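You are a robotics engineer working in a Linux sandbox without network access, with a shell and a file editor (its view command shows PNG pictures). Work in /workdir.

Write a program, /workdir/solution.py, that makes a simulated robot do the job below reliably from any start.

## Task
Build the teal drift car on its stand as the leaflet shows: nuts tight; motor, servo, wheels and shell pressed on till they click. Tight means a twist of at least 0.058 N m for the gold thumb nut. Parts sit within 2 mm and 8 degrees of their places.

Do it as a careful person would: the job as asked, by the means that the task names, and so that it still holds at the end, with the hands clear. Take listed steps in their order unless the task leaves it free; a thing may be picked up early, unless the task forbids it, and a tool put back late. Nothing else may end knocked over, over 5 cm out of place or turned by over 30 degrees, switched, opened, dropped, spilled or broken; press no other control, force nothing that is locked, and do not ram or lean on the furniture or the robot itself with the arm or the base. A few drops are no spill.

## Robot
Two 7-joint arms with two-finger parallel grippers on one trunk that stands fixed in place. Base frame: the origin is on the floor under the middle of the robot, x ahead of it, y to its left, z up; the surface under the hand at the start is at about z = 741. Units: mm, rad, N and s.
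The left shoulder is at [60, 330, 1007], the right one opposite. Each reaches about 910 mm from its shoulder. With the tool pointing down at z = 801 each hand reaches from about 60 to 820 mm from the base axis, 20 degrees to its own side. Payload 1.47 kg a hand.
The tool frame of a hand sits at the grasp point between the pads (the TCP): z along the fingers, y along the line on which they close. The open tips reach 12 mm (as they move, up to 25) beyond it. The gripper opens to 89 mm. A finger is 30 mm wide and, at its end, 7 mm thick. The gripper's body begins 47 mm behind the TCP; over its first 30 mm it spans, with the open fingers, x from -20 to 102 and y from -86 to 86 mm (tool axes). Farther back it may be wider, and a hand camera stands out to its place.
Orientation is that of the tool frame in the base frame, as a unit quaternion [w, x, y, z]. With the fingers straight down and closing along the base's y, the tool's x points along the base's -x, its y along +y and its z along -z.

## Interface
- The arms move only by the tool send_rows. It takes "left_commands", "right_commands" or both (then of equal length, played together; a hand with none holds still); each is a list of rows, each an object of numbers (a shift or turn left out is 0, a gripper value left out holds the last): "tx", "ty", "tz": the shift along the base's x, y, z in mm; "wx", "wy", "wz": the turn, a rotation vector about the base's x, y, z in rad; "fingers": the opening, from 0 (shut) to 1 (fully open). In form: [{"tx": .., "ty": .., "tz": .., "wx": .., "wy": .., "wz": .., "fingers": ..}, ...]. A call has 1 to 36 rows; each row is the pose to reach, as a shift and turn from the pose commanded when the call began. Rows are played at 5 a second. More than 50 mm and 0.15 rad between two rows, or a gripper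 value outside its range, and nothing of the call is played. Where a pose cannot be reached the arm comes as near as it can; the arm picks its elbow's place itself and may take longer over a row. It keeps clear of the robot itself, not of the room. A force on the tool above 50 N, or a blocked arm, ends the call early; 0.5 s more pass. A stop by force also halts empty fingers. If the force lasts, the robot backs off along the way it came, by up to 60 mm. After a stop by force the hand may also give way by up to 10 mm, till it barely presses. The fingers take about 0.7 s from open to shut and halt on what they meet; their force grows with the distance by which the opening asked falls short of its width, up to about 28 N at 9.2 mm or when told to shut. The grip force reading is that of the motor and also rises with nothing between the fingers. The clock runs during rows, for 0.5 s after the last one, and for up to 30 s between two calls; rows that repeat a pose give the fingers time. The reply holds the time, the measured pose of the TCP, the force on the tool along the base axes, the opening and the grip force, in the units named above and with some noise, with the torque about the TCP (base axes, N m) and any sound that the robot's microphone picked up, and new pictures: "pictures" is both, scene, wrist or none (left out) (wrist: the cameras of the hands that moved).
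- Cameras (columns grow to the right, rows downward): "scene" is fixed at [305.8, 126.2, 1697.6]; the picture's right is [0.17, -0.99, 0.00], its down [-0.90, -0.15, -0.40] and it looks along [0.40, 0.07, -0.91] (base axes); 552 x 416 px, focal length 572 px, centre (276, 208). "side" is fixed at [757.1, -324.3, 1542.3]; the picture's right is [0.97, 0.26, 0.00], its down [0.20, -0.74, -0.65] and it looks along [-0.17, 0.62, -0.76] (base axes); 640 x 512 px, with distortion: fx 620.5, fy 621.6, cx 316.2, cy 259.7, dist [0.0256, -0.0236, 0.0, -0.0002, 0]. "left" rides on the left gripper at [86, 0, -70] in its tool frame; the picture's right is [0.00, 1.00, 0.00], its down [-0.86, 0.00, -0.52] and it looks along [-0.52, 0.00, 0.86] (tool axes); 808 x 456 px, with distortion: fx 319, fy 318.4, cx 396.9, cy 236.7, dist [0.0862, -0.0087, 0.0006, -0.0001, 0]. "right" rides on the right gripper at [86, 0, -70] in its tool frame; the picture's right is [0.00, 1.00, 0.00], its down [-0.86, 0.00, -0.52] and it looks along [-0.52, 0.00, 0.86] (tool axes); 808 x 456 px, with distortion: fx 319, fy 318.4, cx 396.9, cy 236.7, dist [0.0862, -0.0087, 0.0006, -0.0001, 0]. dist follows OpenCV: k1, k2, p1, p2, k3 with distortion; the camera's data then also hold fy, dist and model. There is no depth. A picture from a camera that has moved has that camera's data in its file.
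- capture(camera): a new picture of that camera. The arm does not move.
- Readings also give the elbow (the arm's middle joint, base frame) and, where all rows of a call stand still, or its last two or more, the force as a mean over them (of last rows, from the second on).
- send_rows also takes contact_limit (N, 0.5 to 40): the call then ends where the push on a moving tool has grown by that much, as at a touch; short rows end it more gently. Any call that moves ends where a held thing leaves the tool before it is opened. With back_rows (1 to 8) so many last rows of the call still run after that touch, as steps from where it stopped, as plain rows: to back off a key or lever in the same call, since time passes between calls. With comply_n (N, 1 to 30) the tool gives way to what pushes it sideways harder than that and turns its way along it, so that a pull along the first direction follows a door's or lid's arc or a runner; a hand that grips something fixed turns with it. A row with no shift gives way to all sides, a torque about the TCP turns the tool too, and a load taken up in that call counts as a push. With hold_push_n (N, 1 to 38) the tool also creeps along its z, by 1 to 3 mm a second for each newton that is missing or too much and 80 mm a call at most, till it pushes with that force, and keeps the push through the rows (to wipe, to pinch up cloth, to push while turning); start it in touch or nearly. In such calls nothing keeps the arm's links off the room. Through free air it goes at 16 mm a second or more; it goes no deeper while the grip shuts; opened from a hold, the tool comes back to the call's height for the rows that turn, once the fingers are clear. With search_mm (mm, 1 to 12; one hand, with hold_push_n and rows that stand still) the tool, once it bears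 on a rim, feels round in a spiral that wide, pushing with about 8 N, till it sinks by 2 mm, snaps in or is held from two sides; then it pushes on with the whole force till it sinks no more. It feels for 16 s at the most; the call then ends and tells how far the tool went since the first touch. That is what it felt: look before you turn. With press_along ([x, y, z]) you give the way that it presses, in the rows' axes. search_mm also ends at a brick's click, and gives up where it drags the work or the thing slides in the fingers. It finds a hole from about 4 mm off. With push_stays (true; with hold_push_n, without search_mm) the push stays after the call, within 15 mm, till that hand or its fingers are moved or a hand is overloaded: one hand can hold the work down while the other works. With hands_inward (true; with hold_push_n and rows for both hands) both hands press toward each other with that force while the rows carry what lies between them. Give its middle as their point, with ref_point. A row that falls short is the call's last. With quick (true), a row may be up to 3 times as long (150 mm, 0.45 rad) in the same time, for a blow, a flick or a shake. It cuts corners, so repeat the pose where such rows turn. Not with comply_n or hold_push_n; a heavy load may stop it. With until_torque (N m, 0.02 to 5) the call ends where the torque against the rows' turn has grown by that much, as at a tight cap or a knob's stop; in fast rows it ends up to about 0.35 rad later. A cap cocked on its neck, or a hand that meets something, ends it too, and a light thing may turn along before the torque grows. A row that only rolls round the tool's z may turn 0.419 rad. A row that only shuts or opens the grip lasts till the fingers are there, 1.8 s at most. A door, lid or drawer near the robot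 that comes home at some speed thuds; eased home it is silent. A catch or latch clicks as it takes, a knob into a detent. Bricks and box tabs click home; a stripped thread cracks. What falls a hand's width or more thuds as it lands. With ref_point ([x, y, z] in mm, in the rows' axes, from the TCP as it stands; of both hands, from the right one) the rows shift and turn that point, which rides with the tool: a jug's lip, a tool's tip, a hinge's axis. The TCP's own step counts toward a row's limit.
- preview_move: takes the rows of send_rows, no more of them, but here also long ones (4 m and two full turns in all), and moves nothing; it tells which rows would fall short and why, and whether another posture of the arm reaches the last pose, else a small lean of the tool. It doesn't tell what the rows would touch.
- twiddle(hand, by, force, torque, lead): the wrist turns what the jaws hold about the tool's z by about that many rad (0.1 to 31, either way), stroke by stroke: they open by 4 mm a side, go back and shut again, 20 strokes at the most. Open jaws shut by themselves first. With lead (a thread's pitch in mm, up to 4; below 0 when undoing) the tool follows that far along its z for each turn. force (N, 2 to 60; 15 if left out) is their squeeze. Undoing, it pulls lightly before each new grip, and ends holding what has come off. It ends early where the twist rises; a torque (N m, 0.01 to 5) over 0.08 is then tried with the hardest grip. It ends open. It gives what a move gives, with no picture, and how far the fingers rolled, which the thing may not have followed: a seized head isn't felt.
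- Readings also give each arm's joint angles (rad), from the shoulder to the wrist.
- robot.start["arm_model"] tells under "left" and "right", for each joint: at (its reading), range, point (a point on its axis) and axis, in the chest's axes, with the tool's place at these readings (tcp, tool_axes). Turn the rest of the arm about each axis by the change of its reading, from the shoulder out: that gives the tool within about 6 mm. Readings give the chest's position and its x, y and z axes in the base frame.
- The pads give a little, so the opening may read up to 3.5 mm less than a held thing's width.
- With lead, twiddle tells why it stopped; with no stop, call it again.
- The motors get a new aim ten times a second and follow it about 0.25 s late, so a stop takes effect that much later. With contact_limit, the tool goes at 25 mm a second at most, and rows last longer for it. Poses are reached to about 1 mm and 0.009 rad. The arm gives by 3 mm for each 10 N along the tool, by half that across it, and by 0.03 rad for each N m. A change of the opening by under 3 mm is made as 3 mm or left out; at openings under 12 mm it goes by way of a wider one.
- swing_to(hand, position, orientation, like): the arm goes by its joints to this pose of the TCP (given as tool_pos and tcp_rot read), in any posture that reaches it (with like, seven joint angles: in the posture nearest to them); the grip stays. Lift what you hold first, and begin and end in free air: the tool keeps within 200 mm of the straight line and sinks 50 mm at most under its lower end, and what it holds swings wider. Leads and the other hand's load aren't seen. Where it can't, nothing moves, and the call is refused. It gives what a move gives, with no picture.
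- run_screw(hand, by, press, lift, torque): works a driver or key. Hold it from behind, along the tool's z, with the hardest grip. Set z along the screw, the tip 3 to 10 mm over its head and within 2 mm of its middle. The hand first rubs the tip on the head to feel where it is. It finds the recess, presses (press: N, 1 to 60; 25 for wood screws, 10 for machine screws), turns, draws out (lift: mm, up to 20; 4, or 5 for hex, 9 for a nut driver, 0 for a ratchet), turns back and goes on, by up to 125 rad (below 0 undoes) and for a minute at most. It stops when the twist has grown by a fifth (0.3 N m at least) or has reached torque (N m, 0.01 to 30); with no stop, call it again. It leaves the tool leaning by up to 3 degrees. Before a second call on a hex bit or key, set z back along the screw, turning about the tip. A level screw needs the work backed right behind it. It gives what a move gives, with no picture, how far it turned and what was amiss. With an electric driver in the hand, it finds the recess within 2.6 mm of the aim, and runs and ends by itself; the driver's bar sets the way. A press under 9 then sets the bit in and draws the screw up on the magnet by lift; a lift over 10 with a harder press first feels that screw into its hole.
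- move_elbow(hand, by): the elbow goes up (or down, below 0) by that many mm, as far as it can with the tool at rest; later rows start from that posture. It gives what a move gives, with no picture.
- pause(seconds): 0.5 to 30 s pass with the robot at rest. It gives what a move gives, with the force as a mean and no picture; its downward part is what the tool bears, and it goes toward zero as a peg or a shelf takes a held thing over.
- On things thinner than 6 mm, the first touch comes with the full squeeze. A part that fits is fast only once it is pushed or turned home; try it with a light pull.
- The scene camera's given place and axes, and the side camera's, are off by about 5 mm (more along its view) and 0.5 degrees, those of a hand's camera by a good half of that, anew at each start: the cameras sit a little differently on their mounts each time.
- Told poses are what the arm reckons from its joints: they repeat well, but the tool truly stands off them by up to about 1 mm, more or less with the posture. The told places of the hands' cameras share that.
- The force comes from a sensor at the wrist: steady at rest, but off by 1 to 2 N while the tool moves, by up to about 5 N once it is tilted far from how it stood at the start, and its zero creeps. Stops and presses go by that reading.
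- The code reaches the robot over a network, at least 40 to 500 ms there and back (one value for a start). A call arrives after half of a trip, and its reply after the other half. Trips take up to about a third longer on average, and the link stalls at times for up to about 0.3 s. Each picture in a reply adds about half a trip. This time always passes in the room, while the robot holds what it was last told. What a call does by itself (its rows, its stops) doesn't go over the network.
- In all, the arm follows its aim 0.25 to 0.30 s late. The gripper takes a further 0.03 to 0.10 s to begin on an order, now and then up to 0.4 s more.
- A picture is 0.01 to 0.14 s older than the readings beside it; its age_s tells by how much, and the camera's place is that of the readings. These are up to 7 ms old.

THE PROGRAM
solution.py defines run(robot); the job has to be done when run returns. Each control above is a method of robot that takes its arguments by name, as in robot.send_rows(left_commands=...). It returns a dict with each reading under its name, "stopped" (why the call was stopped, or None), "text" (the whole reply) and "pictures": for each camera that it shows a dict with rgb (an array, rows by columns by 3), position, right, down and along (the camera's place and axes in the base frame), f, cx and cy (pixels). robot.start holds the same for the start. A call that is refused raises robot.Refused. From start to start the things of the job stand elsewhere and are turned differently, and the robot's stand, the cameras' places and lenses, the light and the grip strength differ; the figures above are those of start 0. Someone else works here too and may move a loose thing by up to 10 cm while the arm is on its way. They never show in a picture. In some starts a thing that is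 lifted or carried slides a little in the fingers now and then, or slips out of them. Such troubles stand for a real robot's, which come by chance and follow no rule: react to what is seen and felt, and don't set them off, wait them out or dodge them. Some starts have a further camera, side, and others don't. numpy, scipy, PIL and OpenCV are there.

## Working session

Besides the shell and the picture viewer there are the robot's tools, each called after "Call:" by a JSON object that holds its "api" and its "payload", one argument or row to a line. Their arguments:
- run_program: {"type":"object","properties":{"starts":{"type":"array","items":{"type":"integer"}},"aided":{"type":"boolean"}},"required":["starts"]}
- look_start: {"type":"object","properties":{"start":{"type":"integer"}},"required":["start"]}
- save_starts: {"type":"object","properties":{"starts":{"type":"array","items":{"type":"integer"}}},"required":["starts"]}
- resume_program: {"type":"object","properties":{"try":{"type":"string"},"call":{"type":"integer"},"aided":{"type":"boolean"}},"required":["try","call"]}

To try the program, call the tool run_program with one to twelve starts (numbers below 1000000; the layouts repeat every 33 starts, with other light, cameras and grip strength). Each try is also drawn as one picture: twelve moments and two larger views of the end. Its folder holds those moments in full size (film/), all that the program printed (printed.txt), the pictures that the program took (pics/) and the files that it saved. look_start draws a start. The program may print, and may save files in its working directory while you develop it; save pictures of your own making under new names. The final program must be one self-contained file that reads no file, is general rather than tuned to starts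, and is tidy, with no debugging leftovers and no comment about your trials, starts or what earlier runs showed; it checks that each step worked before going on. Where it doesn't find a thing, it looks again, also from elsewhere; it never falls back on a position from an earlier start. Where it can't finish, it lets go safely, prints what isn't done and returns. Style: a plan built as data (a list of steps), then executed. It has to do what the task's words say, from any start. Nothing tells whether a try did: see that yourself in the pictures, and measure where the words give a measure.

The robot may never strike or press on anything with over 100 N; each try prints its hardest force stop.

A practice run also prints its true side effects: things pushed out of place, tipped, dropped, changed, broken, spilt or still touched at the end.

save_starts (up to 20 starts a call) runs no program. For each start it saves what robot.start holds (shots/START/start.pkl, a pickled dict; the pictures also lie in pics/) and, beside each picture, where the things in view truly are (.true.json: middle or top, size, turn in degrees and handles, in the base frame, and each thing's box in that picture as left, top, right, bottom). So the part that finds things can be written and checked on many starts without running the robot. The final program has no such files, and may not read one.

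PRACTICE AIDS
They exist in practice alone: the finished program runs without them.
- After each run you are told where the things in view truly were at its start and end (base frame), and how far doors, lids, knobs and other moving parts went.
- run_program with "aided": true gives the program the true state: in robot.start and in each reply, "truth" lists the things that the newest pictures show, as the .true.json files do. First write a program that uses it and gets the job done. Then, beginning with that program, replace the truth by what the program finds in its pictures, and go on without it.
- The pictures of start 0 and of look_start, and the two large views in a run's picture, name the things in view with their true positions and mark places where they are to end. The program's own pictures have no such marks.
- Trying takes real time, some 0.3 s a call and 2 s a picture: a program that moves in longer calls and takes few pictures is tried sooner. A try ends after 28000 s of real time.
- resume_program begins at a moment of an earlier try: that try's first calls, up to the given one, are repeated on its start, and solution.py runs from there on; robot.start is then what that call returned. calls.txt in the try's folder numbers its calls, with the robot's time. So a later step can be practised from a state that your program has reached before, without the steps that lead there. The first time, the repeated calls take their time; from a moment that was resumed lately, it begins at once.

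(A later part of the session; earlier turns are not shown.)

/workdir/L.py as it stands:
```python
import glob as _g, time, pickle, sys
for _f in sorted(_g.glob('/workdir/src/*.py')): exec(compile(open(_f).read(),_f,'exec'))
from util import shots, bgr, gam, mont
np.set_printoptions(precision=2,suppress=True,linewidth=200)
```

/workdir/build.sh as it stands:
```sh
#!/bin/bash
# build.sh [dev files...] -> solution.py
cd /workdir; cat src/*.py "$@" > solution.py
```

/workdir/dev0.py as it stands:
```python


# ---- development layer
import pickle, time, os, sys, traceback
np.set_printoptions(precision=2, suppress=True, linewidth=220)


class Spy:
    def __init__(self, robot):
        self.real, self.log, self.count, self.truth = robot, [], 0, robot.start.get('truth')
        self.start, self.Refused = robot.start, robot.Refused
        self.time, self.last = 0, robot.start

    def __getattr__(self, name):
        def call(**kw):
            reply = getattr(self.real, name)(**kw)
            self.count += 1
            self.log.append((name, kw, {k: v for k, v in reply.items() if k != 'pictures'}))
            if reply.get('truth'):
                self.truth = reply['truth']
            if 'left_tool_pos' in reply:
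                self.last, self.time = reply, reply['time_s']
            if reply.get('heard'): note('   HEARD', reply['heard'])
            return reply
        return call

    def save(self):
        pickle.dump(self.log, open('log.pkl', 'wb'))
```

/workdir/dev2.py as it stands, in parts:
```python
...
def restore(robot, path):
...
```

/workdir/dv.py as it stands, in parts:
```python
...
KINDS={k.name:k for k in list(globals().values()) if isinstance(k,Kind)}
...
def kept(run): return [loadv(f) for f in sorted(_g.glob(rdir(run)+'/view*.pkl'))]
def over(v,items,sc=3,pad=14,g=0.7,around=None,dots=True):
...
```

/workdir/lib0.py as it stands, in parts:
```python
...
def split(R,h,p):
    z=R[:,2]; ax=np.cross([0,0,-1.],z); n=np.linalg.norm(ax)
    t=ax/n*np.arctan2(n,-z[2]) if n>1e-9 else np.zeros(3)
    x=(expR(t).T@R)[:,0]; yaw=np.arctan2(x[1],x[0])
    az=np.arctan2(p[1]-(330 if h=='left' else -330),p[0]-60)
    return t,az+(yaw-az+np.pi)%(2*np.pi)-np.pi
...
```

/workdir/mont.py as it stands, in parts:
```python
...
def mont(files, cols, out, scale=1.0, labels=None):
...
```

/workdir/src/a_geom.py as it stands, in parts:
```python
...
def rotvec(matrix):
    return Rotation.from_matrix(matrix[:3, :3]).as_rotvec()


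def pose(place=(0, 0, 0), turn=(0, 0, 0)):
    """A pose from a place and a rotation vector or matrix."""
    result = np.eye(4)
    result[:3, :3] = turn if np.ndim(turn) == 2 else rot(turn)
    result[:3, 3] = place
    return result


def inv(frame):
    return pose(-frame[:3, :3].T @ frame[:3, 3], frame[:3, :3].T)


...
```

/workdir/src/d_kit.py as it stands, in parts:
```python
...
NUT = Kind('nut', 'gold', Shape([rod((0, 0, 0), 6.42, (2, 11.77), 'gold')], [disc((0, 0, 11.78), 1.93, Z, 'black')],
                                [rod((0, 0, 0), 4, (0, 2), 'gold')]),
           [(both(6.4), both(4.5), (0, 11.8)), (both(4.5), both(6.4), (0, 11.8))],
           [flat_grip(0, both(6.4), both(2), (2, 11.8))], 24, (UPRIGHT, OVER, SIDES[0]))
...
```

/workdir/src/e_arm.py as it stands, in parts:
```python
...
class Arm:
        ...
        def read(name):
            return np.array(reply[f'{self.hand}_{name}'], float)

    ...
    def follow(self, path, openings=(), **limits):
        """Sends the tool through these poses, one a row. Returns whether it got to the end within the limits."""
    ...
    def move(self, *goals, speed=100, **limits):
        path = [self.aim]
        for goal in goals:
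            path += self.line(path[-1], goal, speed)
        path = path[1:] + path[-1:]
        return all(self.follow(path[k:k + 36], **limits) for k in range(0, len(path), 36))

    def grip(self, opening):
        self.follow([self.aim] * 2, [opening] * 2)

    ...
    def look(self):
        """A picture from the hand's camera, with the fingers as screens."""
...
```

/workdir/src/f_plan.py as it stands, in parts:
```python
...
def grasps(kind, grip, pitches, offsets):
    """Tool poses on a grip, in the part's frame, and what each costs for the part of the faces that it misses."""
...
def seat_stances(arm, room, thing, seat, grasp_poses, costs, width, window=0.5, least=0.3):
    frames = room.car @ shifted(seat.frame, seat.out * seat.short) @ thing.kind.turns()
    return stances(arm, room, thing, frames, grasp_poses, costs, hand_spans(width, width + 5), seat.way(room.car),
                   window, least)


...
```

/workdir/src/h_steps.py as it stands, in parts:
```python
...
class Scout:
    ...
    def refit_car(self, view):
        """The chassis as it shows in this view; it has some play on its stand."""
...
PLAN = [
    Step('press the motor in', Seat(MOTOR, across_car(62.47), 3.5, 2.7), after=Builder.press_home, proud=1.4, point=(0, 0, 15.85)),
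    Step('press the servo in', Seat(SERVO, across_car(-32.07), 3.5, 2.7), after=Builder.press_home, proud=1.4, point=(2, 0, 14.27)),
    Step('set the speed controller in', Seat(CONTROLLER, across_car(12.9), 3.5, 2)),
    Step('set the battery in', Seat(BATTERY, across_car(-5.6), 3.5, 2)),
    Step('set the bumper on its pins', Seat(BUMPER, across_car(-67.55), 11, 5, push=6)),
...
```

```bash
cd /workdir && for s in 2 7 9; do tail -n1 runs/018_start$s/notes.txt; done; cat > exp.py <<'EOF'


def experiment(robot):
    job, k = restore(robot, '/workdir/runs/018_start2/state_0304_screw.pkl')
    arm, room, step = job.left, job.room, PLAN[6]
    thing = next(t for t in room.things if t.seat is step.seat); grip = NUT.grips[0]
    stance = seat_stances(arm, room, thing, step.seat, *grasps(NUT, grip, (0,), (0,)), grip.width)[0]
    goal = job.refit_car(arm.look()) @ inv(room.car) @ stance.path[0]
    def R(a): return goal @ pose(turn=Z * a)
    def roll(): return rotvec(inv(goal) @ arm.tool)[2]
    def show(tag): print(tag, f'roll {roll():.3f} tz {arm.torque[2]:.2f}', arm.force, arm.width, robot.last['left_grip_force'], (arm.stopped or '')[:110], arm.sounds, robot.time)
    arm.move(R(-0.3), speed=25); show('down')
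    for lim in (0.05, 0.07, 0.09, 0.11, 0.14, 0.18):
        arm.grip(0); show(' shut')
        arm.follow([R(a) for a in np.arange(-0.25, 0.51, 0.05)], until_torque=lim); show(f'limit {lim}')
        arm.grip(grip.width + 5); arm.follow([R(0.1), R(-0.3)] if roll() > 0.05 else [R(-0.3)])
    arm.grip(0); show('shut')
    for a in np.arange(-0.27, 0.0, 0.04):
        arm.follow([R(a)]); show(' step')
    arm.follow([R(a) for a in np.arange(0.1, 1.5, 0.15)]); show('long')
    arm.grip(grip.width + 5); arm.follow([R(a) for a in (1.1, 0.7, 0.3, -0.1, -0.4)])
    for force, tq in ((15, 0.07), (28, 0.1)):
        arm.call('twiddle', True, hand='left', by=0.9, force=force, torque=tq, lead=0.7); show('twiddle'); print('    ', robot.last['text'].split('chest axes')[1][55:].replace('\n', ' | '))
        arm.aim = arm.tool; arm.move(R(-0.4))
    for lim in (0.04, 0.058, 0.08):
        arm.move(R(0.3)); arm.grip(0); show(' shut')
        arm.follow([R(a) for a in np.arange(0.25, -0.21, -0.05)], until_torque=lim); show(f'undo {lim}')
        arm.grip(grip.width + 5)
EOF
./build.sh dev0.py dev1.py dev2.py exp.py
```

```text
[782 1968s] END cpu 80.97 wall 1956.12
[3342 5114s] END cpu 71.40 wall 4872.31
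[2321 4445s] END cpu 121.93 wall 4262.21
```

Call:
{"api": "resume_program", "payload": {
  "try": "018_start2",
  "call": 304,
  "aided": true
}}

```text
start 2: the program ran to its end; ended at 644 s after 53 calls; force stops 0; side effects: none; picture: runs/019_start2/film.png
truly, at the start (base frame, mm): green speed controller middle [432.0, 151.0, 745.0], turned -16.0 degrees; yellow battery middle [513.0, 244.0, 747.0], turned -61.0 degrees; pink foam bumper middle [765.0, 465.0, 747.0], turned -36.0 degrees; red top deck middle [680.0, 72.0, 754.0], turned -120.0 degrees; orange kit motor middle [550.0, 140.0, 750.0], turned -116.0 degrees; blue steering servo middle [663.0, 284.0, 749.0], turned 61.0 degrees; gold thumb nut middle [759.0, 369.0, 748.0], turned 22.0 degrees; gold thumb nut middle [448.0, -11.0, 746.0], turned 179.0 degrees; white-spoked kit wheel middle [563.0, 345.0, 758.0], turned -12.0 degrees; white-spoked kit wheel middle [606.0, 335.0, 758.0], turned -12.0 degrees; white-spoked kit wheel middle [590.0, 13.0, 758.0], turned -176.0 degrees; white-spoked kit wheel middle [634.0, 16.0, 758.0], turned -176.0 degrees; teal body shell middle [779.0, 237.0, 764.0], turned 178.0 degrees; wheel rack middle [583.0, 340.0, 746.0], turned -102.0 degrees; wheel rack middle [611.0, 14.0, 746.0], turned -86.0 degrees; kit chassis middle [655.0, 175.0, 810.0], turned -90.0 degrees
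truly, at the end (base frame, mm): green speed controller middle [668.0, 175.0, 804.0], turned 89.0 degrees; yellow battery middle [650.0, 175.0, 804.0], turned 89.0 degrees; pink foam bumper middle [588.0, 176.0, 804.0], turned 89.0 degrees; red top deck middle [660.0, 175.0, 812.0], turned 89.0 degrees; orange kit motor middle [718.0, 172.0, 807.0], turned -91.0 degrees; blue steering servo middle [624.0, 175.0, 806.0], turned -91.0 degrees; gold thumb nut middle [637.0, 175.0, 819.0], turned 130.0 degrees; gold thumb nut middle [448.0, -11.0, 746.0], turned 179.0 degrees; white-spoked kit wheel middle [563.0, 345.0, 758.0], turned -12.0 degrees; white-spoked kit wheel middle [606.0, 335.0, 758.0], turned -12.0 degrees; white-spoked kit wheel middle [590.0, 13.0, 758.0], turned -176.0 degrees; white-spoked kit wheel middle [634.0, 16.0, 758.0], turned -176.0 degrees; teal body shell middle [779.0, 237.0, 764.0], turned 178.0 degrees; kit chassis middle [656.0, 175.0, 810.0], turned -91.0 degrees; deck rest middle [680.0, 72.0, 747.0], turned -120.0 degrees; wheel rack middle [611.0, 14.0, 746.0], turned -86.0 degrees
mmanded pose is now the measured one [] 559.3
 shut roll -0.301 tz 0.01 [-0.4  0.   0.2] 12.9 27.9  [] 562.6
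limit 0.09 roll -0.235 tz -0.03 [ 0.1 -0.5  0.2] 12.9 28.1 stopped in row 3 (left hand): the torque grew by the amount asked; the commanded pose is now the measured one [] 563.8
 shut roll -0.307 tz 0.00 [-0.3  0.1  0.2] 12.9 27.4  [] 567.1
limit 0.11 roll 0.407 tz -0.01 [-0.4 -0.3  0.2] 12.9 27.6 stopped in row 15 (left hand): the torque grew by the amount asked; the commanded pose is now the measured one [] 571.7
 shut roll -0.306 tz 0.01 [-0.4 -0.2  0.3] 12.9 27.7  [] 575.3
limit 0.14 roll 0.490 tz 0.08 [-0.3 -0.1  0.4] 12.9 27.7  [] 580.3
 shut roll -0.308 tz 0.00 [-0.7 -0.2  0.7] 12.9 28.2  [] 583.9
limit 0.18 roll 0.490 tz 0.08 [-0.1  0.   0.2] 12.9 27.7  [] 588.9
shut roll -0.305 tz -0.01 [-0.6 -0.3  0. ] 12.9 28.4  [] 592.5
 step roll -0.280 tz 0.08 [-0.8  0.   0.1] 12.9 28.3  [] 593.3
 step roll -0.244 tz 0.08 [-0.6  0.   0.2] 12.9 27.5  [] 594.1
 step roll -0.203 tz 0.08 [-0.3 -0.2  0. ] 12.9 28.3  [] 595.0
 step roll -0.155 tz 0.08 [-0.2 -0.2 -0.1] 12.9 28.1  [] 595.8
 step roll -0.118 tz 0.08 [ 0.1 -0.4  0.1] 12.9 28.0  [] 596.7
 step roll -0.076 tz 0.09 [-0.4 -0.3  0.1] 12.9 28.0  [] 597.5
 step roll -0.039 tz 0.08 [-0.4 -0.1  0.2] 12.9 27.4  [] 598.3
long roll 1.442 tz 0.06 [-0.9 -0.1  0.6] 12.9 28.2  [] 601.0
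twiddle roll -0.297 tz -0.01 [-0.5 -0.1  0.3] 19.9 0.1 the twist at the wrist rose to the torque asked for [] 614.9
     ingers rolled: 0.017 | strokes: 2 | stopped: the twist at the wrist rose to the torque asked for
twiddle roll -0.230 tz 0.00 [-0.6 -0.2  0.1] 20.7 0.1 the twist at the wrist rose to the torque asked for [] 627.6
     ingers rolled: 0.017 | strokes: 2 | stopped: the twist at the wrist rose to the torque asked for
 shut roll 0.299 tz 0.00 [-0.2 -0.4  0.3] 12.9 27.8  [] 632.2
undo 0.04 roll 0.280 tz 0.06 [-0.1  0.4  0.3] 12.9 27.9 stopped in row 2 (left hand): the torque grew by the amount asked; the commanded pose is now the measured one [] 633.1
 shut roll 0.301 tz 0.00 [-0.3  0.   0.5] 12.9 28.0  [] 636.7
undo 0.058 roll 0.254 tz 0.05 [-0.3  0.7  0.3] 12.9 27.9 stopped in row 3 (left hand): the torque grew by the amount asked; the commanded pose is now the measured one [] 637.8
 shut roll 0.309 tz 0.00 [-0.7  0.   0.3] 12.9 28.0  [] 641.3
undo 0.08 roll 0.268 tz 0.04 [-0.3  0.5  0.2] 12.9 28.0 stopped in row 3 (left hand): the torque grew by the amount asked; the commanded pose is now the measured one [] 642.4
```

```bash
cd /workdir && cat > t.py <<'EOF'
exec(open('dv.py').read())
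V=[v for v in kept('runs/018_start9') if v.tag=='inspect'][:9]+[v for v in kept('runs/018_start7') if v.tag=='inspect'][3:6]
mont([over(v,[(KINDS[v.kind].shape,v.at),(KINDS[v.kind].shape,v.before)],3,12) for v in V],4,'v/m.png',labels=[v.file[-7:-4]+' '+v.kind for v in V])
EOF
python3 t.py
```

```text
(no output)
```

View /workdir/v/m.png

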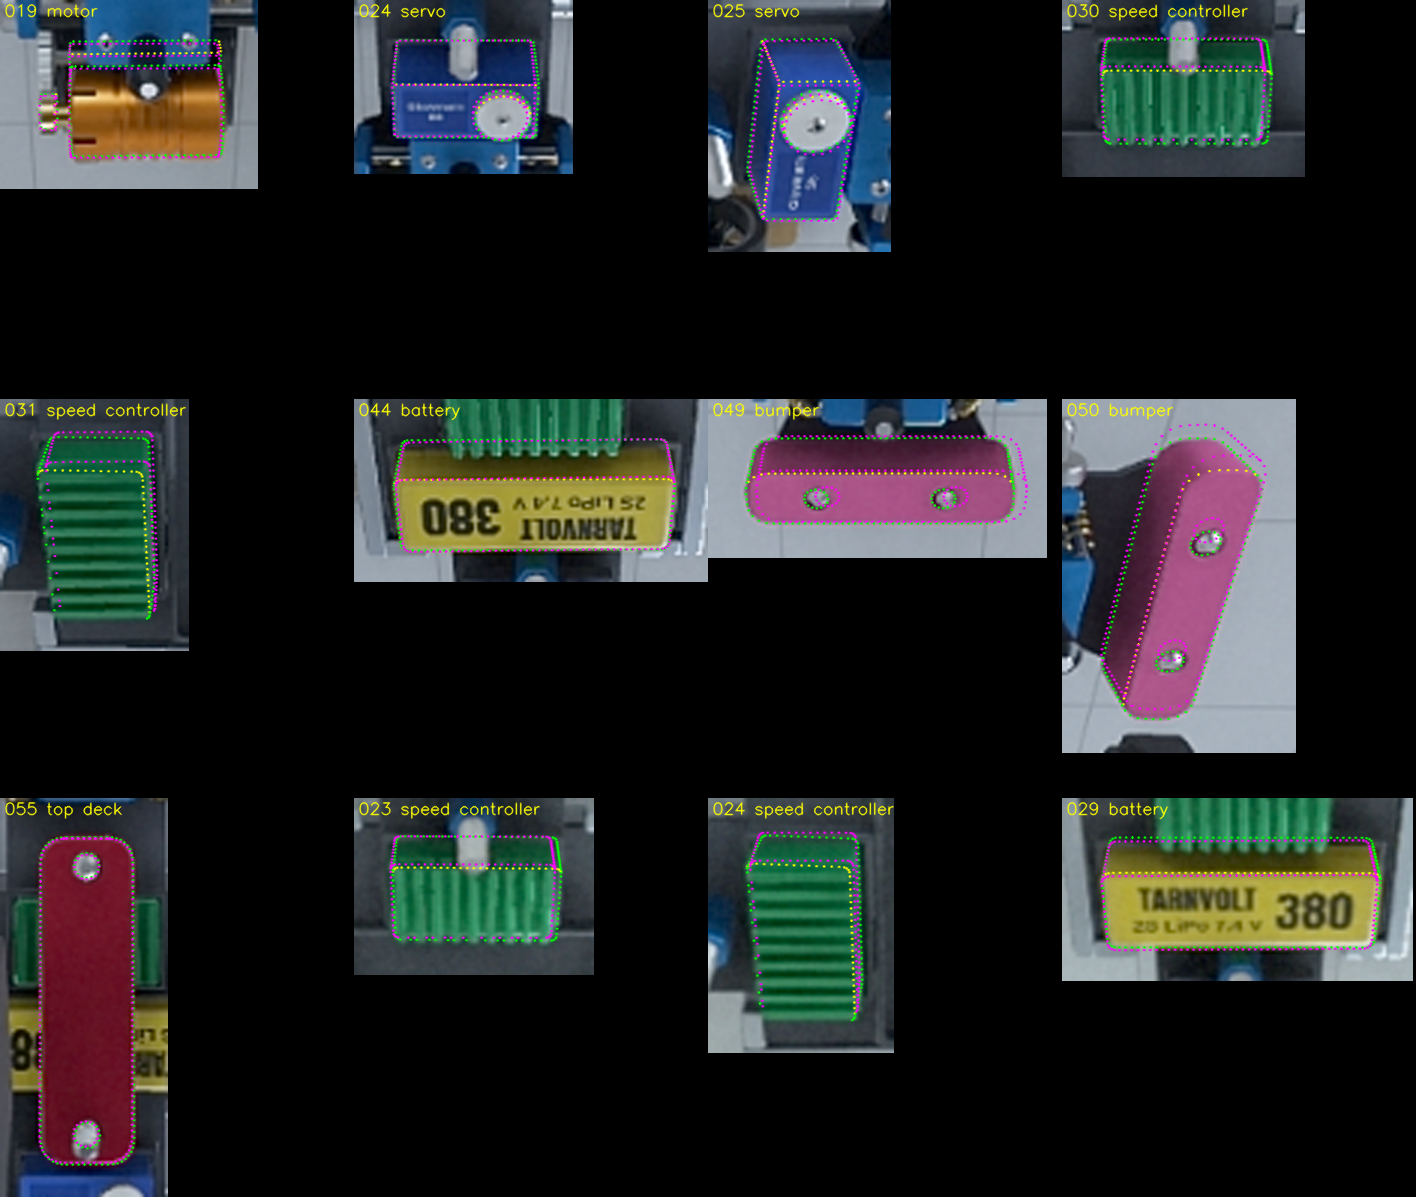

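```bash
cd /workdir && wc -l src/*.py *.py && cat build.sh ed.py dev0.py dev1.py dev2.py
```

```text
   201 src/a_geom.py
   178 src/b_view.py
    60 src/c_calib.py
   173 src/d_kit.py
   248 src/e_arm.py
   321 src/f_plan.py
   177 src/g_find.py
   507 src/h_steps.py
     4 L.py
    27 armfit.py
    23 cam0.py
    24 col.py
    28 dev0.py
    48 dev1.py
    67 dev2.py
    22 dim_ch.py
    28 dim_parts.py
    23 dim_shell.py
    39 dims.py
    20 dv.py
    10 ed.py
    28 exp.py
    28 ft.py
    50 gridcal.py
   110 lib0.py
    13 meas.py
    11 mont.py
    19 orth.py
    28 sim.py
  2036 solution.py
    29 stiff.py
     3 t.py
    19 t2.py
     7 util.py
  4609 total
#!/bin/bash
# build.sh [dev files...] -> solution.py
cd /workdir; cat src/*.py "$@" > solution.py
def sub(path, old, new, count=1):
    path = path if '/' in path or path.endswith('.py') else __import__('glob').glob(f'/workdir/src/{path}_*.py')[0]
    s=open(path).read()
    assert s.count(old)>=1, (path, old)
    assert count!=1 or s.count(old)==1, ('ambiguous', path, old)
    open(path,'w').write(s.replace(old,new,count))
def cut(path, start, stop, new):
    path = path if '/' in path or path.endswith('.py') else __import__('glob').glob(f'/workdir/src/{path}_*.py')[0]
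    s=open(path).read(); a=s.index(start); b=s.index(stop,a+1) if stop else len(s)
    open(path,'w').write(s[:a]+new+s[b:])


# ---- development layer
import pickle, time, os, sys, traceback
np.set_printoptions(precision=2, suppress=True, linewidth=220)


class Spy:
    def __init__(self, robot):
        self.real, self.log, self.count, self.truth = robot, [], 0, robot.start.get('truth')
        self.start, self.Refused = robot.start, robot.Refused
        self.time, self.last = 0, robot.start

    def __getattr__(self, name):
        def call(**kw):
            reply = getattr(self.real, name)(**kw)
            self.count += 1
            self.log.append((name, kw, {k: v for k, v in reply.items() if k != 'pictures'}))
            if reply.get('truth'):
                self.truth = reply['truth']
            if 'left_tool_pos' in reply:
                self.last, self.time = reply, reply['time_s']
            if reply.get('heard'): note('   HEARD', reply['heard'])
            return reply
        return call

    def save(self):
        pickle.dump(self.log, open('log.pkl', 'wb'))


def truth_things(T):
    K={'controller':CONTROLLER,'battery':BATTERY,'bumper':BUMPER,'deck':DECK,'motor':MOTOR,'servo':SERVO,'nut':NUT,'rack':RACK,'kit wheel':WHEEL,'shell':SHELL}
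    out=[];car=None
    for t in T:
        c=np.array(t['centre'],float); yaw=t['yaw']*DEG; z=t['foot_top_z'][0]
        if 'chassis' in t['name']: car=pose((c[0],c[1],z)); continue
        k=next((v for n,v in K.items() if n in t['name']),None)
        if k is None or k is RACK or 'start' in t['name'] or 'rest' in t['name']: continue
        if k in (DECK,SHELL,RACK): yaw+=np.pi/2
        f=pose((c[0],c[1],z),Z*yaw)
        if k is MOTOR: f=f@pose((-2.2,0,0))
        if k is WHEEL: f=pose(c,rot(Z*yaw)@rot(-X*np.pi/2))
        out.append(Thing(k,f))
        if k is DECK: out.append(Thing(REST,shifted(f,-11.05*Z)))
    for sg in (1,-1):
        w=[t for t in out if t.kind is WHEEL and t.frame[1,2]*sg>0]
        if len(w)==2: out.append(Thing(RACK,pose((w[0].frame[:3,3]+w[1].frame[:3,3])/2-16*Z,Z*heading(w[0].frame[:3,0]))))
    return car,out


def true_room(s):
    import glob, json
    T=[]
    for f in glob.glob(f'/workdir/shots/{s%33}/pics/*.true.json'):
        for t in json.load(open(f))['things']:
            if not any(u['centre']==t['centre'] for u in T): T.append(t)
    CARS={9:(655,125),17:(655,125),18:(655,175),21:(655,125),22:(655,125),24:(655,125),27:(655,125),31:(655,175)}
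    car,th=truth_things(T)
    if car is None: car=pose((*CARS[s%33],797))
    room=Room(car); room.things=th
    return room


def start_number():
    return int(os.getcwd().split('start')[-1].split('_')[0])


def fmt(frame):
    return f'{frame[:3,3]} {rotvec(frame)/DEG}'


def keep(view, tag, **extra):
    keep.n = getattr(keep, 'n', 0) + 1
    pickle.dump(dict(rgb=view.rgb, told=view.told, frame=view.frame, tool=view.tool, focal=view.focal, centre=view.centre, dist=view.dist, tag=tag, **extra), open(f'view{keep.n:03d}.pkl', 'wb'))




def note(*words):
    text = ' '.join(f'{w:.2f}' if isinstance(w, (float, np.floating)) else str(w) for w in words)
    spy = getattr(note, 'spy', None)
    if spy is None: return
    with open('notes.txt', 'a') as f: f.write(f'[{spy.count} {spy.time:.0f}s] {text}\n')


def note_stock(job, views):
    for v in views: keep(v, 'survey', level=job.room.level, car=job.room.car, width=job.left.width)
    note('stock', ' '.join(f'{t.kind.name[:5]}({t.middle[0]:.0f},{t.middle[1]:.0f},{t.middle[2]:.0f}{"" if t.frame[2,2]>.9 or t.support else " TIPPED"})' for t in job.room.things if not t.seat))


def note_take(job, st):
    g = st.grasp; loc = (st.grip.face.mean(0) - g[:3, 3]) @ g[:3, :3]
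    note(f' take {st.thing.kind.name} {st.arm.hand} at {st.thing.middle} cost {st.cost:.1f} axis {st.grip.axis} off {-loc[0]:.0f} depth {tip_depth(st.grip.width)-loc[2]:.1f} tilt {np.degrees(np.arccos(min(1,-st.path[0][2,2]))):.0f} open +{st.opening-st.grip.width:.0f}')


def all_kinds(): return {k.name: k for k in list(globals().values()) if isinstance(k, Kind)}


def checkpoint(job, tag):
    spy = job.robot; th = job.room.things
    st = dict(car=job.room.car, level=job.room.level, fallen=[k.name for k in job.fallen], step=getattr(spy, 'step', 0), model=spy.start['arm_model'], count=spy.count,
              things=[dict(kind=t.kind.name, frame=t.frame, held=t.held, support=th.index(t.support) if t.support in th else None, grip=next((k for k, g in enumerate(t.kind.grips) if g is t.grip), None),
                           seat=next((k for k, s in enumerate(PLAN) if s.seat is t.seat), None)) for t in th],
              arms={a.hand: dict(mount=a.mount, calibrated=a.calibrated, bias=a.bias, aim=a.aim, opening=a.opening, zero=a.zero, sounds=list(a.sounds), load=th.index(a.load) if a.load else None) for a in job.arms})
    pickle.dump(st, open(f'state_{spy.count:04d}_{tag}.pkl', 'wb'))


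def restore(robot, path):
    st = pickle.load(open(path, 'rb'))
    robot.start = dict(robot.start, arm_model=st['model']); robot.count = st['count']
    robot.start['chest position'] = [0, 0, 1007]
    job = Builder(robot); kinds = all_kinds()
    job.room = Room(st['car']); job.room.level = st['level']; job.fallen = {kinds[n] for n in st['fallen']}
    th = job.room.things = [Thing(kinds[d['kind']], d['frame'], held=d['held'], grip=None if d['grip'] is None else kinds[d['kind']].grips[d['grip']], seat=None if d['seat'] is None else PLAN[d['seat']].seat) for d in st['things']]
    for t, d in zip(th, st['things']): t.support = None if d['support'] is None else th[d['support']]
    for a in job.arms:
        d = st['arms'][a.hand]
        for k, v in d.items(): setattr(a, k, v)
        a.load = None if d['load'] is None else th[d['load']]
        a.note(robot.start)
    return job, st['step']


real_run, real_carry = run, Builder.carry_out


def dev_carry(self, step, *a, **k):
    self.robot.step = next(k for k, s in enumerate(PLAN) if s is step)
    note('==', step.text); checkpoint(self, f'step{self.robot.step}')
    return real_carry(self, step, *a, **k)


Builder.carry_out = dev_carry


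def run(robot):
    robot = note.spy = Spy(robot); t0 = time.time()
    try:
        globals().get('experiment', real_run)(robot)
    except Exception:
        traceback.print_exc(file=sys.stdout); note(traceback.format_exc())
    note('END cpu', time.process_time(), 'wall', time.time() - t0)
    robot.save()
```

```bash
cd /workdir && cat src/a_geom.py src/b_view.py
```

```text
"""Builds the teal drift car on its stand, in the order of the leaflet.

Lengths are mm and angles rad; poses are 4x4 matrices in the base frame unless said otherwise.
The car's frame has x from the bumper to the motor, z up and its origin under the chassis plate.
"""
import heapq
import itertools
import re
from dataclasses import dataclass, field, replace
from functools import lru_cache

import cv2
import numpy as np
from scipy.spatial.transform import Rotation

X, Y, Z = np.eye(3)
DEG = np.pi / 180


class Trouble(Exception):
    """A step did not go as planned."""


# ---------------------------------------------------------------- geometry

def rot(vector):
    return cv2.Rodrigues(np.asarray(vector, float))[0]


def rotvec(matrix):
    return Rotation.from_matrix(matrix[:3, :3]).as_rotvec()


def pose(place=(0, 0, 0), turn=(0, 0, 0)):
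    """A pose from a place and a rotation vector or matrix."""
    result = np.eye(4)
    result[:3, :3] = turn if np.ndim(turn) == 2 else rot(turn)
    result[:3, 3] = place
    return result


def inv(frame):
    return pose(-frame[:3, :3].T @ frame[:3, 3], frame[:3, :3].T)


def apply(frame, points):
    return np.asarray(points, float) @ frame[:3, :3].T + frame[:3, 3]


def shifted(frame, by):
    return pose(by) @ frame


def nudged(frame, step):
    """The pose after a small step in its own axes: three mm, then three hundredths of a rad."""
    return frame @ pose(step[:3], np.asarray(step[3:6]) / 100)


def step_between(first, second):
    relative = inv(first) @ second
    return np.r_[relative[:3, 3], 100 * rotvec(relative)]


def gap(first, second):
    """Distance and angle between two poses."""
    step = step_between(first, second)
    return np.linalg.norm(step[:3]), np.linalg.norm(step[3:]) / 100


def unit(vectors):
    return vectors / (np.linalg.norm(vectors, axis=-1, keepdims=True) + 1e-12)


def orthonormal(matrix):
    left, _, right = np.linalg.svd(matrix)
    return left @ right


def heading(direction):
    return np.arctan2(direction[1], direction[0])


# ---------------------------------------------------------------- shapes

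@dataclass
class Solid:
    """A convex prism given by its two end faces, corner by corner. A curved one shows no edges between them."""
    ends: np.ndarray
    colour: str
    curved: bool = False

    def at(self, frame):
        return Solid(apply(frame, self.ends), self.colour, self.curved)

    def planes(self):
        """Outward normals and offsets of the side faces, then of the two end faces."""
        first, second = self.ends
        normals = np.vstack([np.cross(np.roll(first, -1, 0) - first, second - first),
                             [np.cross(end - end.mean(0), np.roll(end, -1, 0) - end).sum(0) for end in self.ends]])
        anchors = np.vstack([first, self.ends[:, 0]])
        normals = unit(normals * np.sign(((anchors - self.ends.mean((0, 1))) * normals).sum(1))[:, None])
        return normals, (normals * anchors).sum(1)


@dataclass
class Patch:
    """A hole or a window in a surface: its outline, the way that it faces and the colour round it."""
    outline: np.ndarray
    normal: np.ndarray
    colour: str

    def at(self, frame):
        return Patch(apply(frame, self.outline), frame[:3, :3] @ self.normal, self.colour)


def prism(outline, span, colour, axis=2, curved=False):
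    """An outline drawn out along an axis; the outline is in the two axes that follow that one."""
    ends = [np.c_[outline, np.full(len(outline), level)] for level in span]
    return Solid(np.roll(np.array(ends, float), axis + 1, axis=2), colour, curved)


def block(xs, ys, zs, colour):
    return prism([(xs[0], ys[0]), (xs[1], ys[0]), (xs[1], ys[1]), (xs[0], ys[1])], zs, colour)


def circle(centre, radius, axis, sides):
    angles = (np.arange(sides) + 0.5) * 2 * np.pi / sides
    return np.roll(centre, -axis - 1)[:2] + radius * np.c_[np.cos(angles), np.sin(angles)]


def rod(centre, radius, span, colour, axis=2):
    """A cylinder along an axis; the centre's own coordinate on that axis is not used."""
    return prism(circle(centre, radius, axis, 24 if radius > 3.5 else 12), span, colour, axis, True)


def disc(centre, radius, normal, colour):
    """A round patch that faces along one of the axes."""
    axis = int(np.argmax(abs(normal)))
    return Patch(prism(circle(centre, radius, axis, 16), [centre[axis]], colour, axis).ends[0], normal, colour)


def slab(half_x, half_y, radius, zs, colour):
    """A plate with rounded corners."""
    angles = np.linspace(0, np.pi / 2, 5)
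    arcs = [np.array([sx * (half_x - radius), sy * (half_y - radius)])
            + radius * np.c_[np.cos(angles + k * np.pi / 2), np.sin(angles + k * np.pi / 2)]
            for k, (sx, sy) in enumerate(((1, 1), (-1, 1), (-1, -1), (1, -1)))]
    return prism(np.vstack(arcs), zs, colour, 2, True)


def both(half):
    return -half, half


class Shape:
    """Solids and patches with points sampled along their edges. `blurred` solids have no edges to go by."""

    def __init__(self, solids, patches=(), blurred=(), spacing=1.0):
        self.sharp, self.patches, self.blurred = list(solids), list(patches), list(blurred)
        self.solids = self.sharp + self.blurred
        self.planes = [solid.planes() for solid in self.solids]
        self.corners = np.vstack([solid.ends.reshape(-1, 3) for solid in self.solids])
        edges = []
        for solid, (normals, _) in zip(self.sharp, self.planes):
            (first, second), paint = solid.ends, (solid.colour, solid.ends.mean((0, 1)))
            for k in range(len(first)):
                after = (k + 1) % len(first)
                edges += [(first[k], first[after], normals[k], normals[-2], False, *paint),
                          (second[k], second[after], normals[k], normals[-1], False, *paint),
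                          (first[k], second[k], normals[k], normals[k - 1], solid.curved, *paint)]
        for patch in self.patches:
            edges += [(start, stop, patch.normal, 0 * X, False, patch.colour, start + stop - patch.outline.mean(0))
                      for start, stop in zip(patch.outline, np.roll(patch.outline, -1, 0))]
        starts, stops, left, right, soft, colours, insides = (np.array(column) for column in zip(*edges))
        counts = np.maximum(1, np.round(np.linalg.norm(stops - starts, axis=1) / spacing)).astype(int)
        edge = np.repeat(np.arange(len(edges)), counts)
        share = np.concatenate([(np.arange(count) + 0.5) / count for count in counts])
        self.points = starts[edge] + share[:, None] * (stops - starts)[edge]
        self.tangents, self.soft = unit(stops - starts)[edge], soft[edge]
        self.normals = np.stack([left, right], 1)[edge]
        self.colours, self.insides = colours[edge], insides[edge]

    def hides(self, points, eye):
        """Which of the points lie behind or inside a solid, seen from the eye."""
        hidden = np.zeros(len(points), bool)
        rays = eye - points
        for normals, offsets in self.planes:
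            rate, room = rays @ normals.T, offsets - 0.05 - points @ normals.T
            reach = room / np.where(abs(rate) < 1e-9, 1e-9, rate)
            enter = np.where(rate < 0, reach, 0).max(1)
            hidden |= np.maximum(enter, 0) < np.where(rate >= 0, reach, 1).min(1)
        return hidden

    def seen_edges(self, eye):
        """The edge samples that show from the eye, and which of them are on an outline."""
        facing = np.einsum('nkc,nc->nk', self.normals, unit(eye - self.points))
        facing = facing > np.where(self.normals[:, 1].any(1), 0.03, 0.3)[:, None]
        outline = facing[:, 0] ^ facing[:, 1]
        index = np.flatnonzero(outline | (facing[:, 0] & ~self.soft))
        index = index[~self.hides(self.points[index], eye)]
        return index, outline[index]

# ---------------------------------------------------------------- pictures

PAINTS = {  # hue in degrees and how far it may stray, the least saturation, the least brightness beside the mat's
    'red': (354, 9, 0.55, 0.12), 'orange': (24.5, 7, 0.72, 0.2), 'gold': (39, 7, 0.42, 0.2), 'tan': (31, 5, 0.35, 0.2),
    'yellow': (50, 7, 0.55, 0.15), 'green': (146, 18, 0.4, 0.1), 'teal': (187, 11, 0.4, 0.1),
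    'azure': (209, 7, 0.6, 0.2), 'blue': (226, 10, 0.45, 0.15), 'pink': (333, 11, 0.35, 0.15)}


class View:
    """A picture with its camera; `mount` corrects the told camera pose."""

    def __init__(self, picture, mount=np.eye(4)):
        axes = np.array([picture['right'], picture['down'], picture['along']], float).T
        self.told = pose(picture['position'], orthonormal(axes))
        self.frame = self.told @ mount
        self.rgb = np.asarray(picture['rgb'])[:, :, :3]
        self.focal = np.array([picture['f'], picture.get('fy') or picture['f']], float)
        self.centre = np.array([picture['cx'], picture['cy']], float)
        self.dist = np.zeros(5) if picture.get('dist') is None else np.array(picture['dist'], float)
        self.size = np.array(self.rgb.shape[1::-1])
        self.screens = []

    @property
    def eye(self):
        return self.frame[:3, 3]

    def project(self, points, frame=None):
        frame = self.frame if frame is None else frame
        local = (np.asarray(points, float) - frame[:3, 3]) @ frame[:3, :3]
        flat = np.clip(local[..., :2] / np.maximum(local[..., 2:], 1e-3), -1.8, 1.8)
        x, y = flat[..., 0], flat[..., 1]
        k1, k2, p1, p2, k3 = self.dist
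        r2 = x * x + y * y
        gain = 1 + r2 * (k1 + r2 * (k2 + r2 * k3))
        bent = np.stack([x * gain + 2 * p1 * x * y + p2 * (r2 + 2 * x * x),
                         y * gain + p1 * (r2 + 2 * y * y) + 2 * p2 * x * y], -1)
        return bent * self.focal + self.centre

    def on_level(self, pixels, z):
        """Where the rays through these pixels meet a level plane."""
        lens = np.array([[self.focal[0], 0, self.centre[0]], [0, self.focal[1], self.centre[1]], [0, 0, 1]])
        flat = cv2.undistortPointsIter(np.asarray(pixels, float).reshape(-1, 1, 2), lens, self.dist,
                                       None, None, (3, 30, 1e-8)).reshape(-1, 2)
        rays = np.c_[flat, np.ones(len(flat))] @ self.frame[:3, :3].T
        return self.eye + rays * ((z - self.eye[2]) / np.minimum(rays[:, 2], -1e-3))[:, None]

    def scale(self, points):
        """Pixels for each mm at these points."""
        return self.focal[0] / np.maximum((points - self.eye) @ self.frame[:3, 2], 1)

    def shows(self, points, screens=()):
        """Which of the points are in the picture and not behind one of these screens or of its own."""
        points = np.atleast_2d(points)
        pixels = self.project(points)
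        shown = ((pixels > 4) & (pixels < self.size - 5)).all(-1)
        for shape, frame in [*self.screens, *screens]:
            index = np.flatnonzero(shown)
            back = inv(frame)
            shown[index] = ~shape.hides(apply(back, points[index]), apply(back, self.eye))
        return shown

    @lru_cache(12)
    def smooth(self):
        return cv2.GaussianBlur(self.rgb.astype(np.float32), (0, 0), 0.6)

    @lru_cache(12)
    def hsv(self):
        """Hue, saturation and brightness, taken against the grey of the mat."""
        pixels = self.smooth()[::4, ::4].reshape(-1, 3)
        top = pixels.max(1)
        grey = pixels[(np.ptp(pixels, axis=1) <= 0.3 * top) & (top >= np.median(top))]
        white = np.median(grey, axis=0) if len(grey) else np.full(3, 150, np.float32)
        return cv2.split(cv2.cvtColor(self.smooth() / white, cv2.COLOR_RGB2HSV))

    @lru_cache(60)
    def match(self, colour):
        """How well each pixel has that colour, from 0 to 1."""
        hue, saturation, value = self.hsv()
        if colour == 'black':
            tests = [(0.6 - value) / 0.2, (0.14 - saturation * value) / 0.05]
        elif colour in PAINTS:
            middle, stray, vivid, bright = PAINTS[colour]
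            tests = [2 - abs((hue - middle + 180) % 360 - 180) / (0.7 * stray),
                     0.5 + (saturation - vivid) / 0.2, 2 * value / bright - 1]
        else:
            tests = [(value - 0.2) / 0.2, (0.45 - saturation) / 0.2]
        return np.clip(np.minimum.reduce(tests), 0, 1)


def profiles(image, pixels, normals, offsets, along=(-1.5, 0, 1.5)):
    """The image sampled across an edge at each pixel, averaged along the edge."""
    tangents = normals[:, ::-1] * [1, -1]
    total = 0
    for side in along:
        at = (pixels + side * tangents)[:, None] + offsets[..., None] * normals[:, None]
        at = at.astype(np.float32)
        total = total + cv2.remap(image, at[..., 0], at[..., 1], cv2.INTER_CUBIC, borderMode=cv2.BORDER_REPLICATE)
    return total / len(along)


def find_edges(view, shape, frame, index, outline, reach):
    """Looks up to `reach` px across these edge samples: the pixels found, their normals and their weights.

    On the outline of a painted solid, an edge counts by how much of that paint ends at it.
    """
    points = apply(frame, shape.points[index])
    pixels = view.project(points)
    run = view.project(points + 0.1 * shape.tangents[index] @ frame[:3, :3].T) - pixels
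    normals = unit(run)[:, ::-1] * [-1, 1]
    normals *= np.where(((view.project(apply(frame, shape.insides[index])) - pixels) * normals).sum(1) > 0, -1, 1)[:, None]
    offsets = np.arange(-np.ceil(reach) - 1.5, np.ceil(reach) + 1.6, 0.5)
    colours = profiles(view.smooth(), pixels, normals, offsets)
    change = np.linalg.norm(colours[:, 2:] - colours[:, :-2], axis=2)
    middle, level, offsets = change[:, 1:-1], cv2.blur(colours.max(2), (5, 1))[:, 2:-2], offsets[2:-2]
    strength = middle / np.sqrt(level + 15)
    worth = ((middle >= change[:, :-2]) & (middle > change[:, 2:])).astype(float)
    for colour in set(shape.colours[index]) & set(PAINTS):
        rows = np.flatnonzero(outline & (shape.colours[index] == colour))
        if len(rows):
            inside, outside = (profiles(view.match(colour), pixels[rows], normals[rows], offsets + side)
                               for side in (-1.8, 1.8))
            worth[rows] *= np.clip(0.1 + 1.5 * (inside - outside), 0.1, 1)
    best = (np.sqrt(strength) * worth * np.exp(-0.5 * (offsets / (0.7 * reach)) ** 2)).argmax(1)
    rows = np.arange(len(points))
    before, peak, after = (change[rows, best + k] for k in range(3))
    found = offsets[best] + 0.25 * (before - after) / np.minimum(before - 2 * peak + after, -1e-6)
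    weights = np.clip(strength[rows, best] - 0.25, 0, 1) * worth[rows, best] * (abs(found) <= reach)
    weights *= np.linalg.norm(run, axis=1) > 0.025 * view.scale(points)
    return pixels + np.clip(found, -reach, reach)[:, None] * normals, normals, weights


def jacobian(residuals, size):
    here = residuals(np.zeros(size))
    return here, np.array([(residuals(1e-3 * e) - here) * 1e3 for e in np.eye(size)]).T


def freedoms(axes, spread):
    """A spread given in some frame as rows for `fit_edges`; `axes` is the part's pose in that frame."""
    return np.diag(spread) @ np.kron(np.eye(2), axes[:3, :3])


def fit_edges(views, shape, start, spread, screens=(), reaches=(5, 3, 2, 1.5), prior=None):
    """Refines a pose on the edges in the views.

    `spread` says how far the pose may be from `prior`, in the units of `nudged`; a row of it for each
    freedom that has its own direction. Returns the pose and the share of the outline that was found.
    """
    frame, prior = start, start if prior is None else prior
    rows = np.diag(spread) if np.ndim(spread) == 1 else spread
    stiffness = np.linalg.inv(rows.T @ rows + 1e-8 * np.eye(6))
    samples = []
    for view in views:
        index, outline = shape.seen_edges(apply(inv(frame), view.eye))
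        shown = view.shows(apply(frame, shape.points[index]), screens)
        if shown.sum() > 8:
            samples.append((view, index[shown], outline[shown]))
    if not samples:
        return start, 0.0
    outline = np.concatenate([sample[2] for sample in samples])
    for reach in reaches:
        found = [find_edges(view, shape, frame, *sample, reach) for view, *sample in samples]
        weights = np.concatenate([f[2] for f in found])

        def residuals(step):
            moved = nudged(frame, step)
            return np.concatenate([((view.project(apply(moved, shape.points[index])) - pixels) * normals).sum(1)
                                   for (view, index, _), (pixels, normals, _) in zip(samples, found)])

        errors, slopes = jacobian(residuals, 6)
        off, step = step_between(prior, frame), np.zeros(6)
        for tolerance in np.geomspace(reach, max(0.25 * reach, 0.4), 6):
            trust = weights * np.where(outline, 1, 0.3) / (1 + ((errors + slopes @ step) / tolerance) ** 2) ** 2
            weighted = slopes.T * trust / 0.8 ** 2
            step = -np.linalg.solve(weighted @ slopes + stiffness, weighted @ errors + stiffness @ off)
        frame, errors = nudged(frame, step), errors + slopes @ step
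    return frame, float(np.mean(((weights > 0.12) & (abs(errors) < 0.9))[outline]))
```

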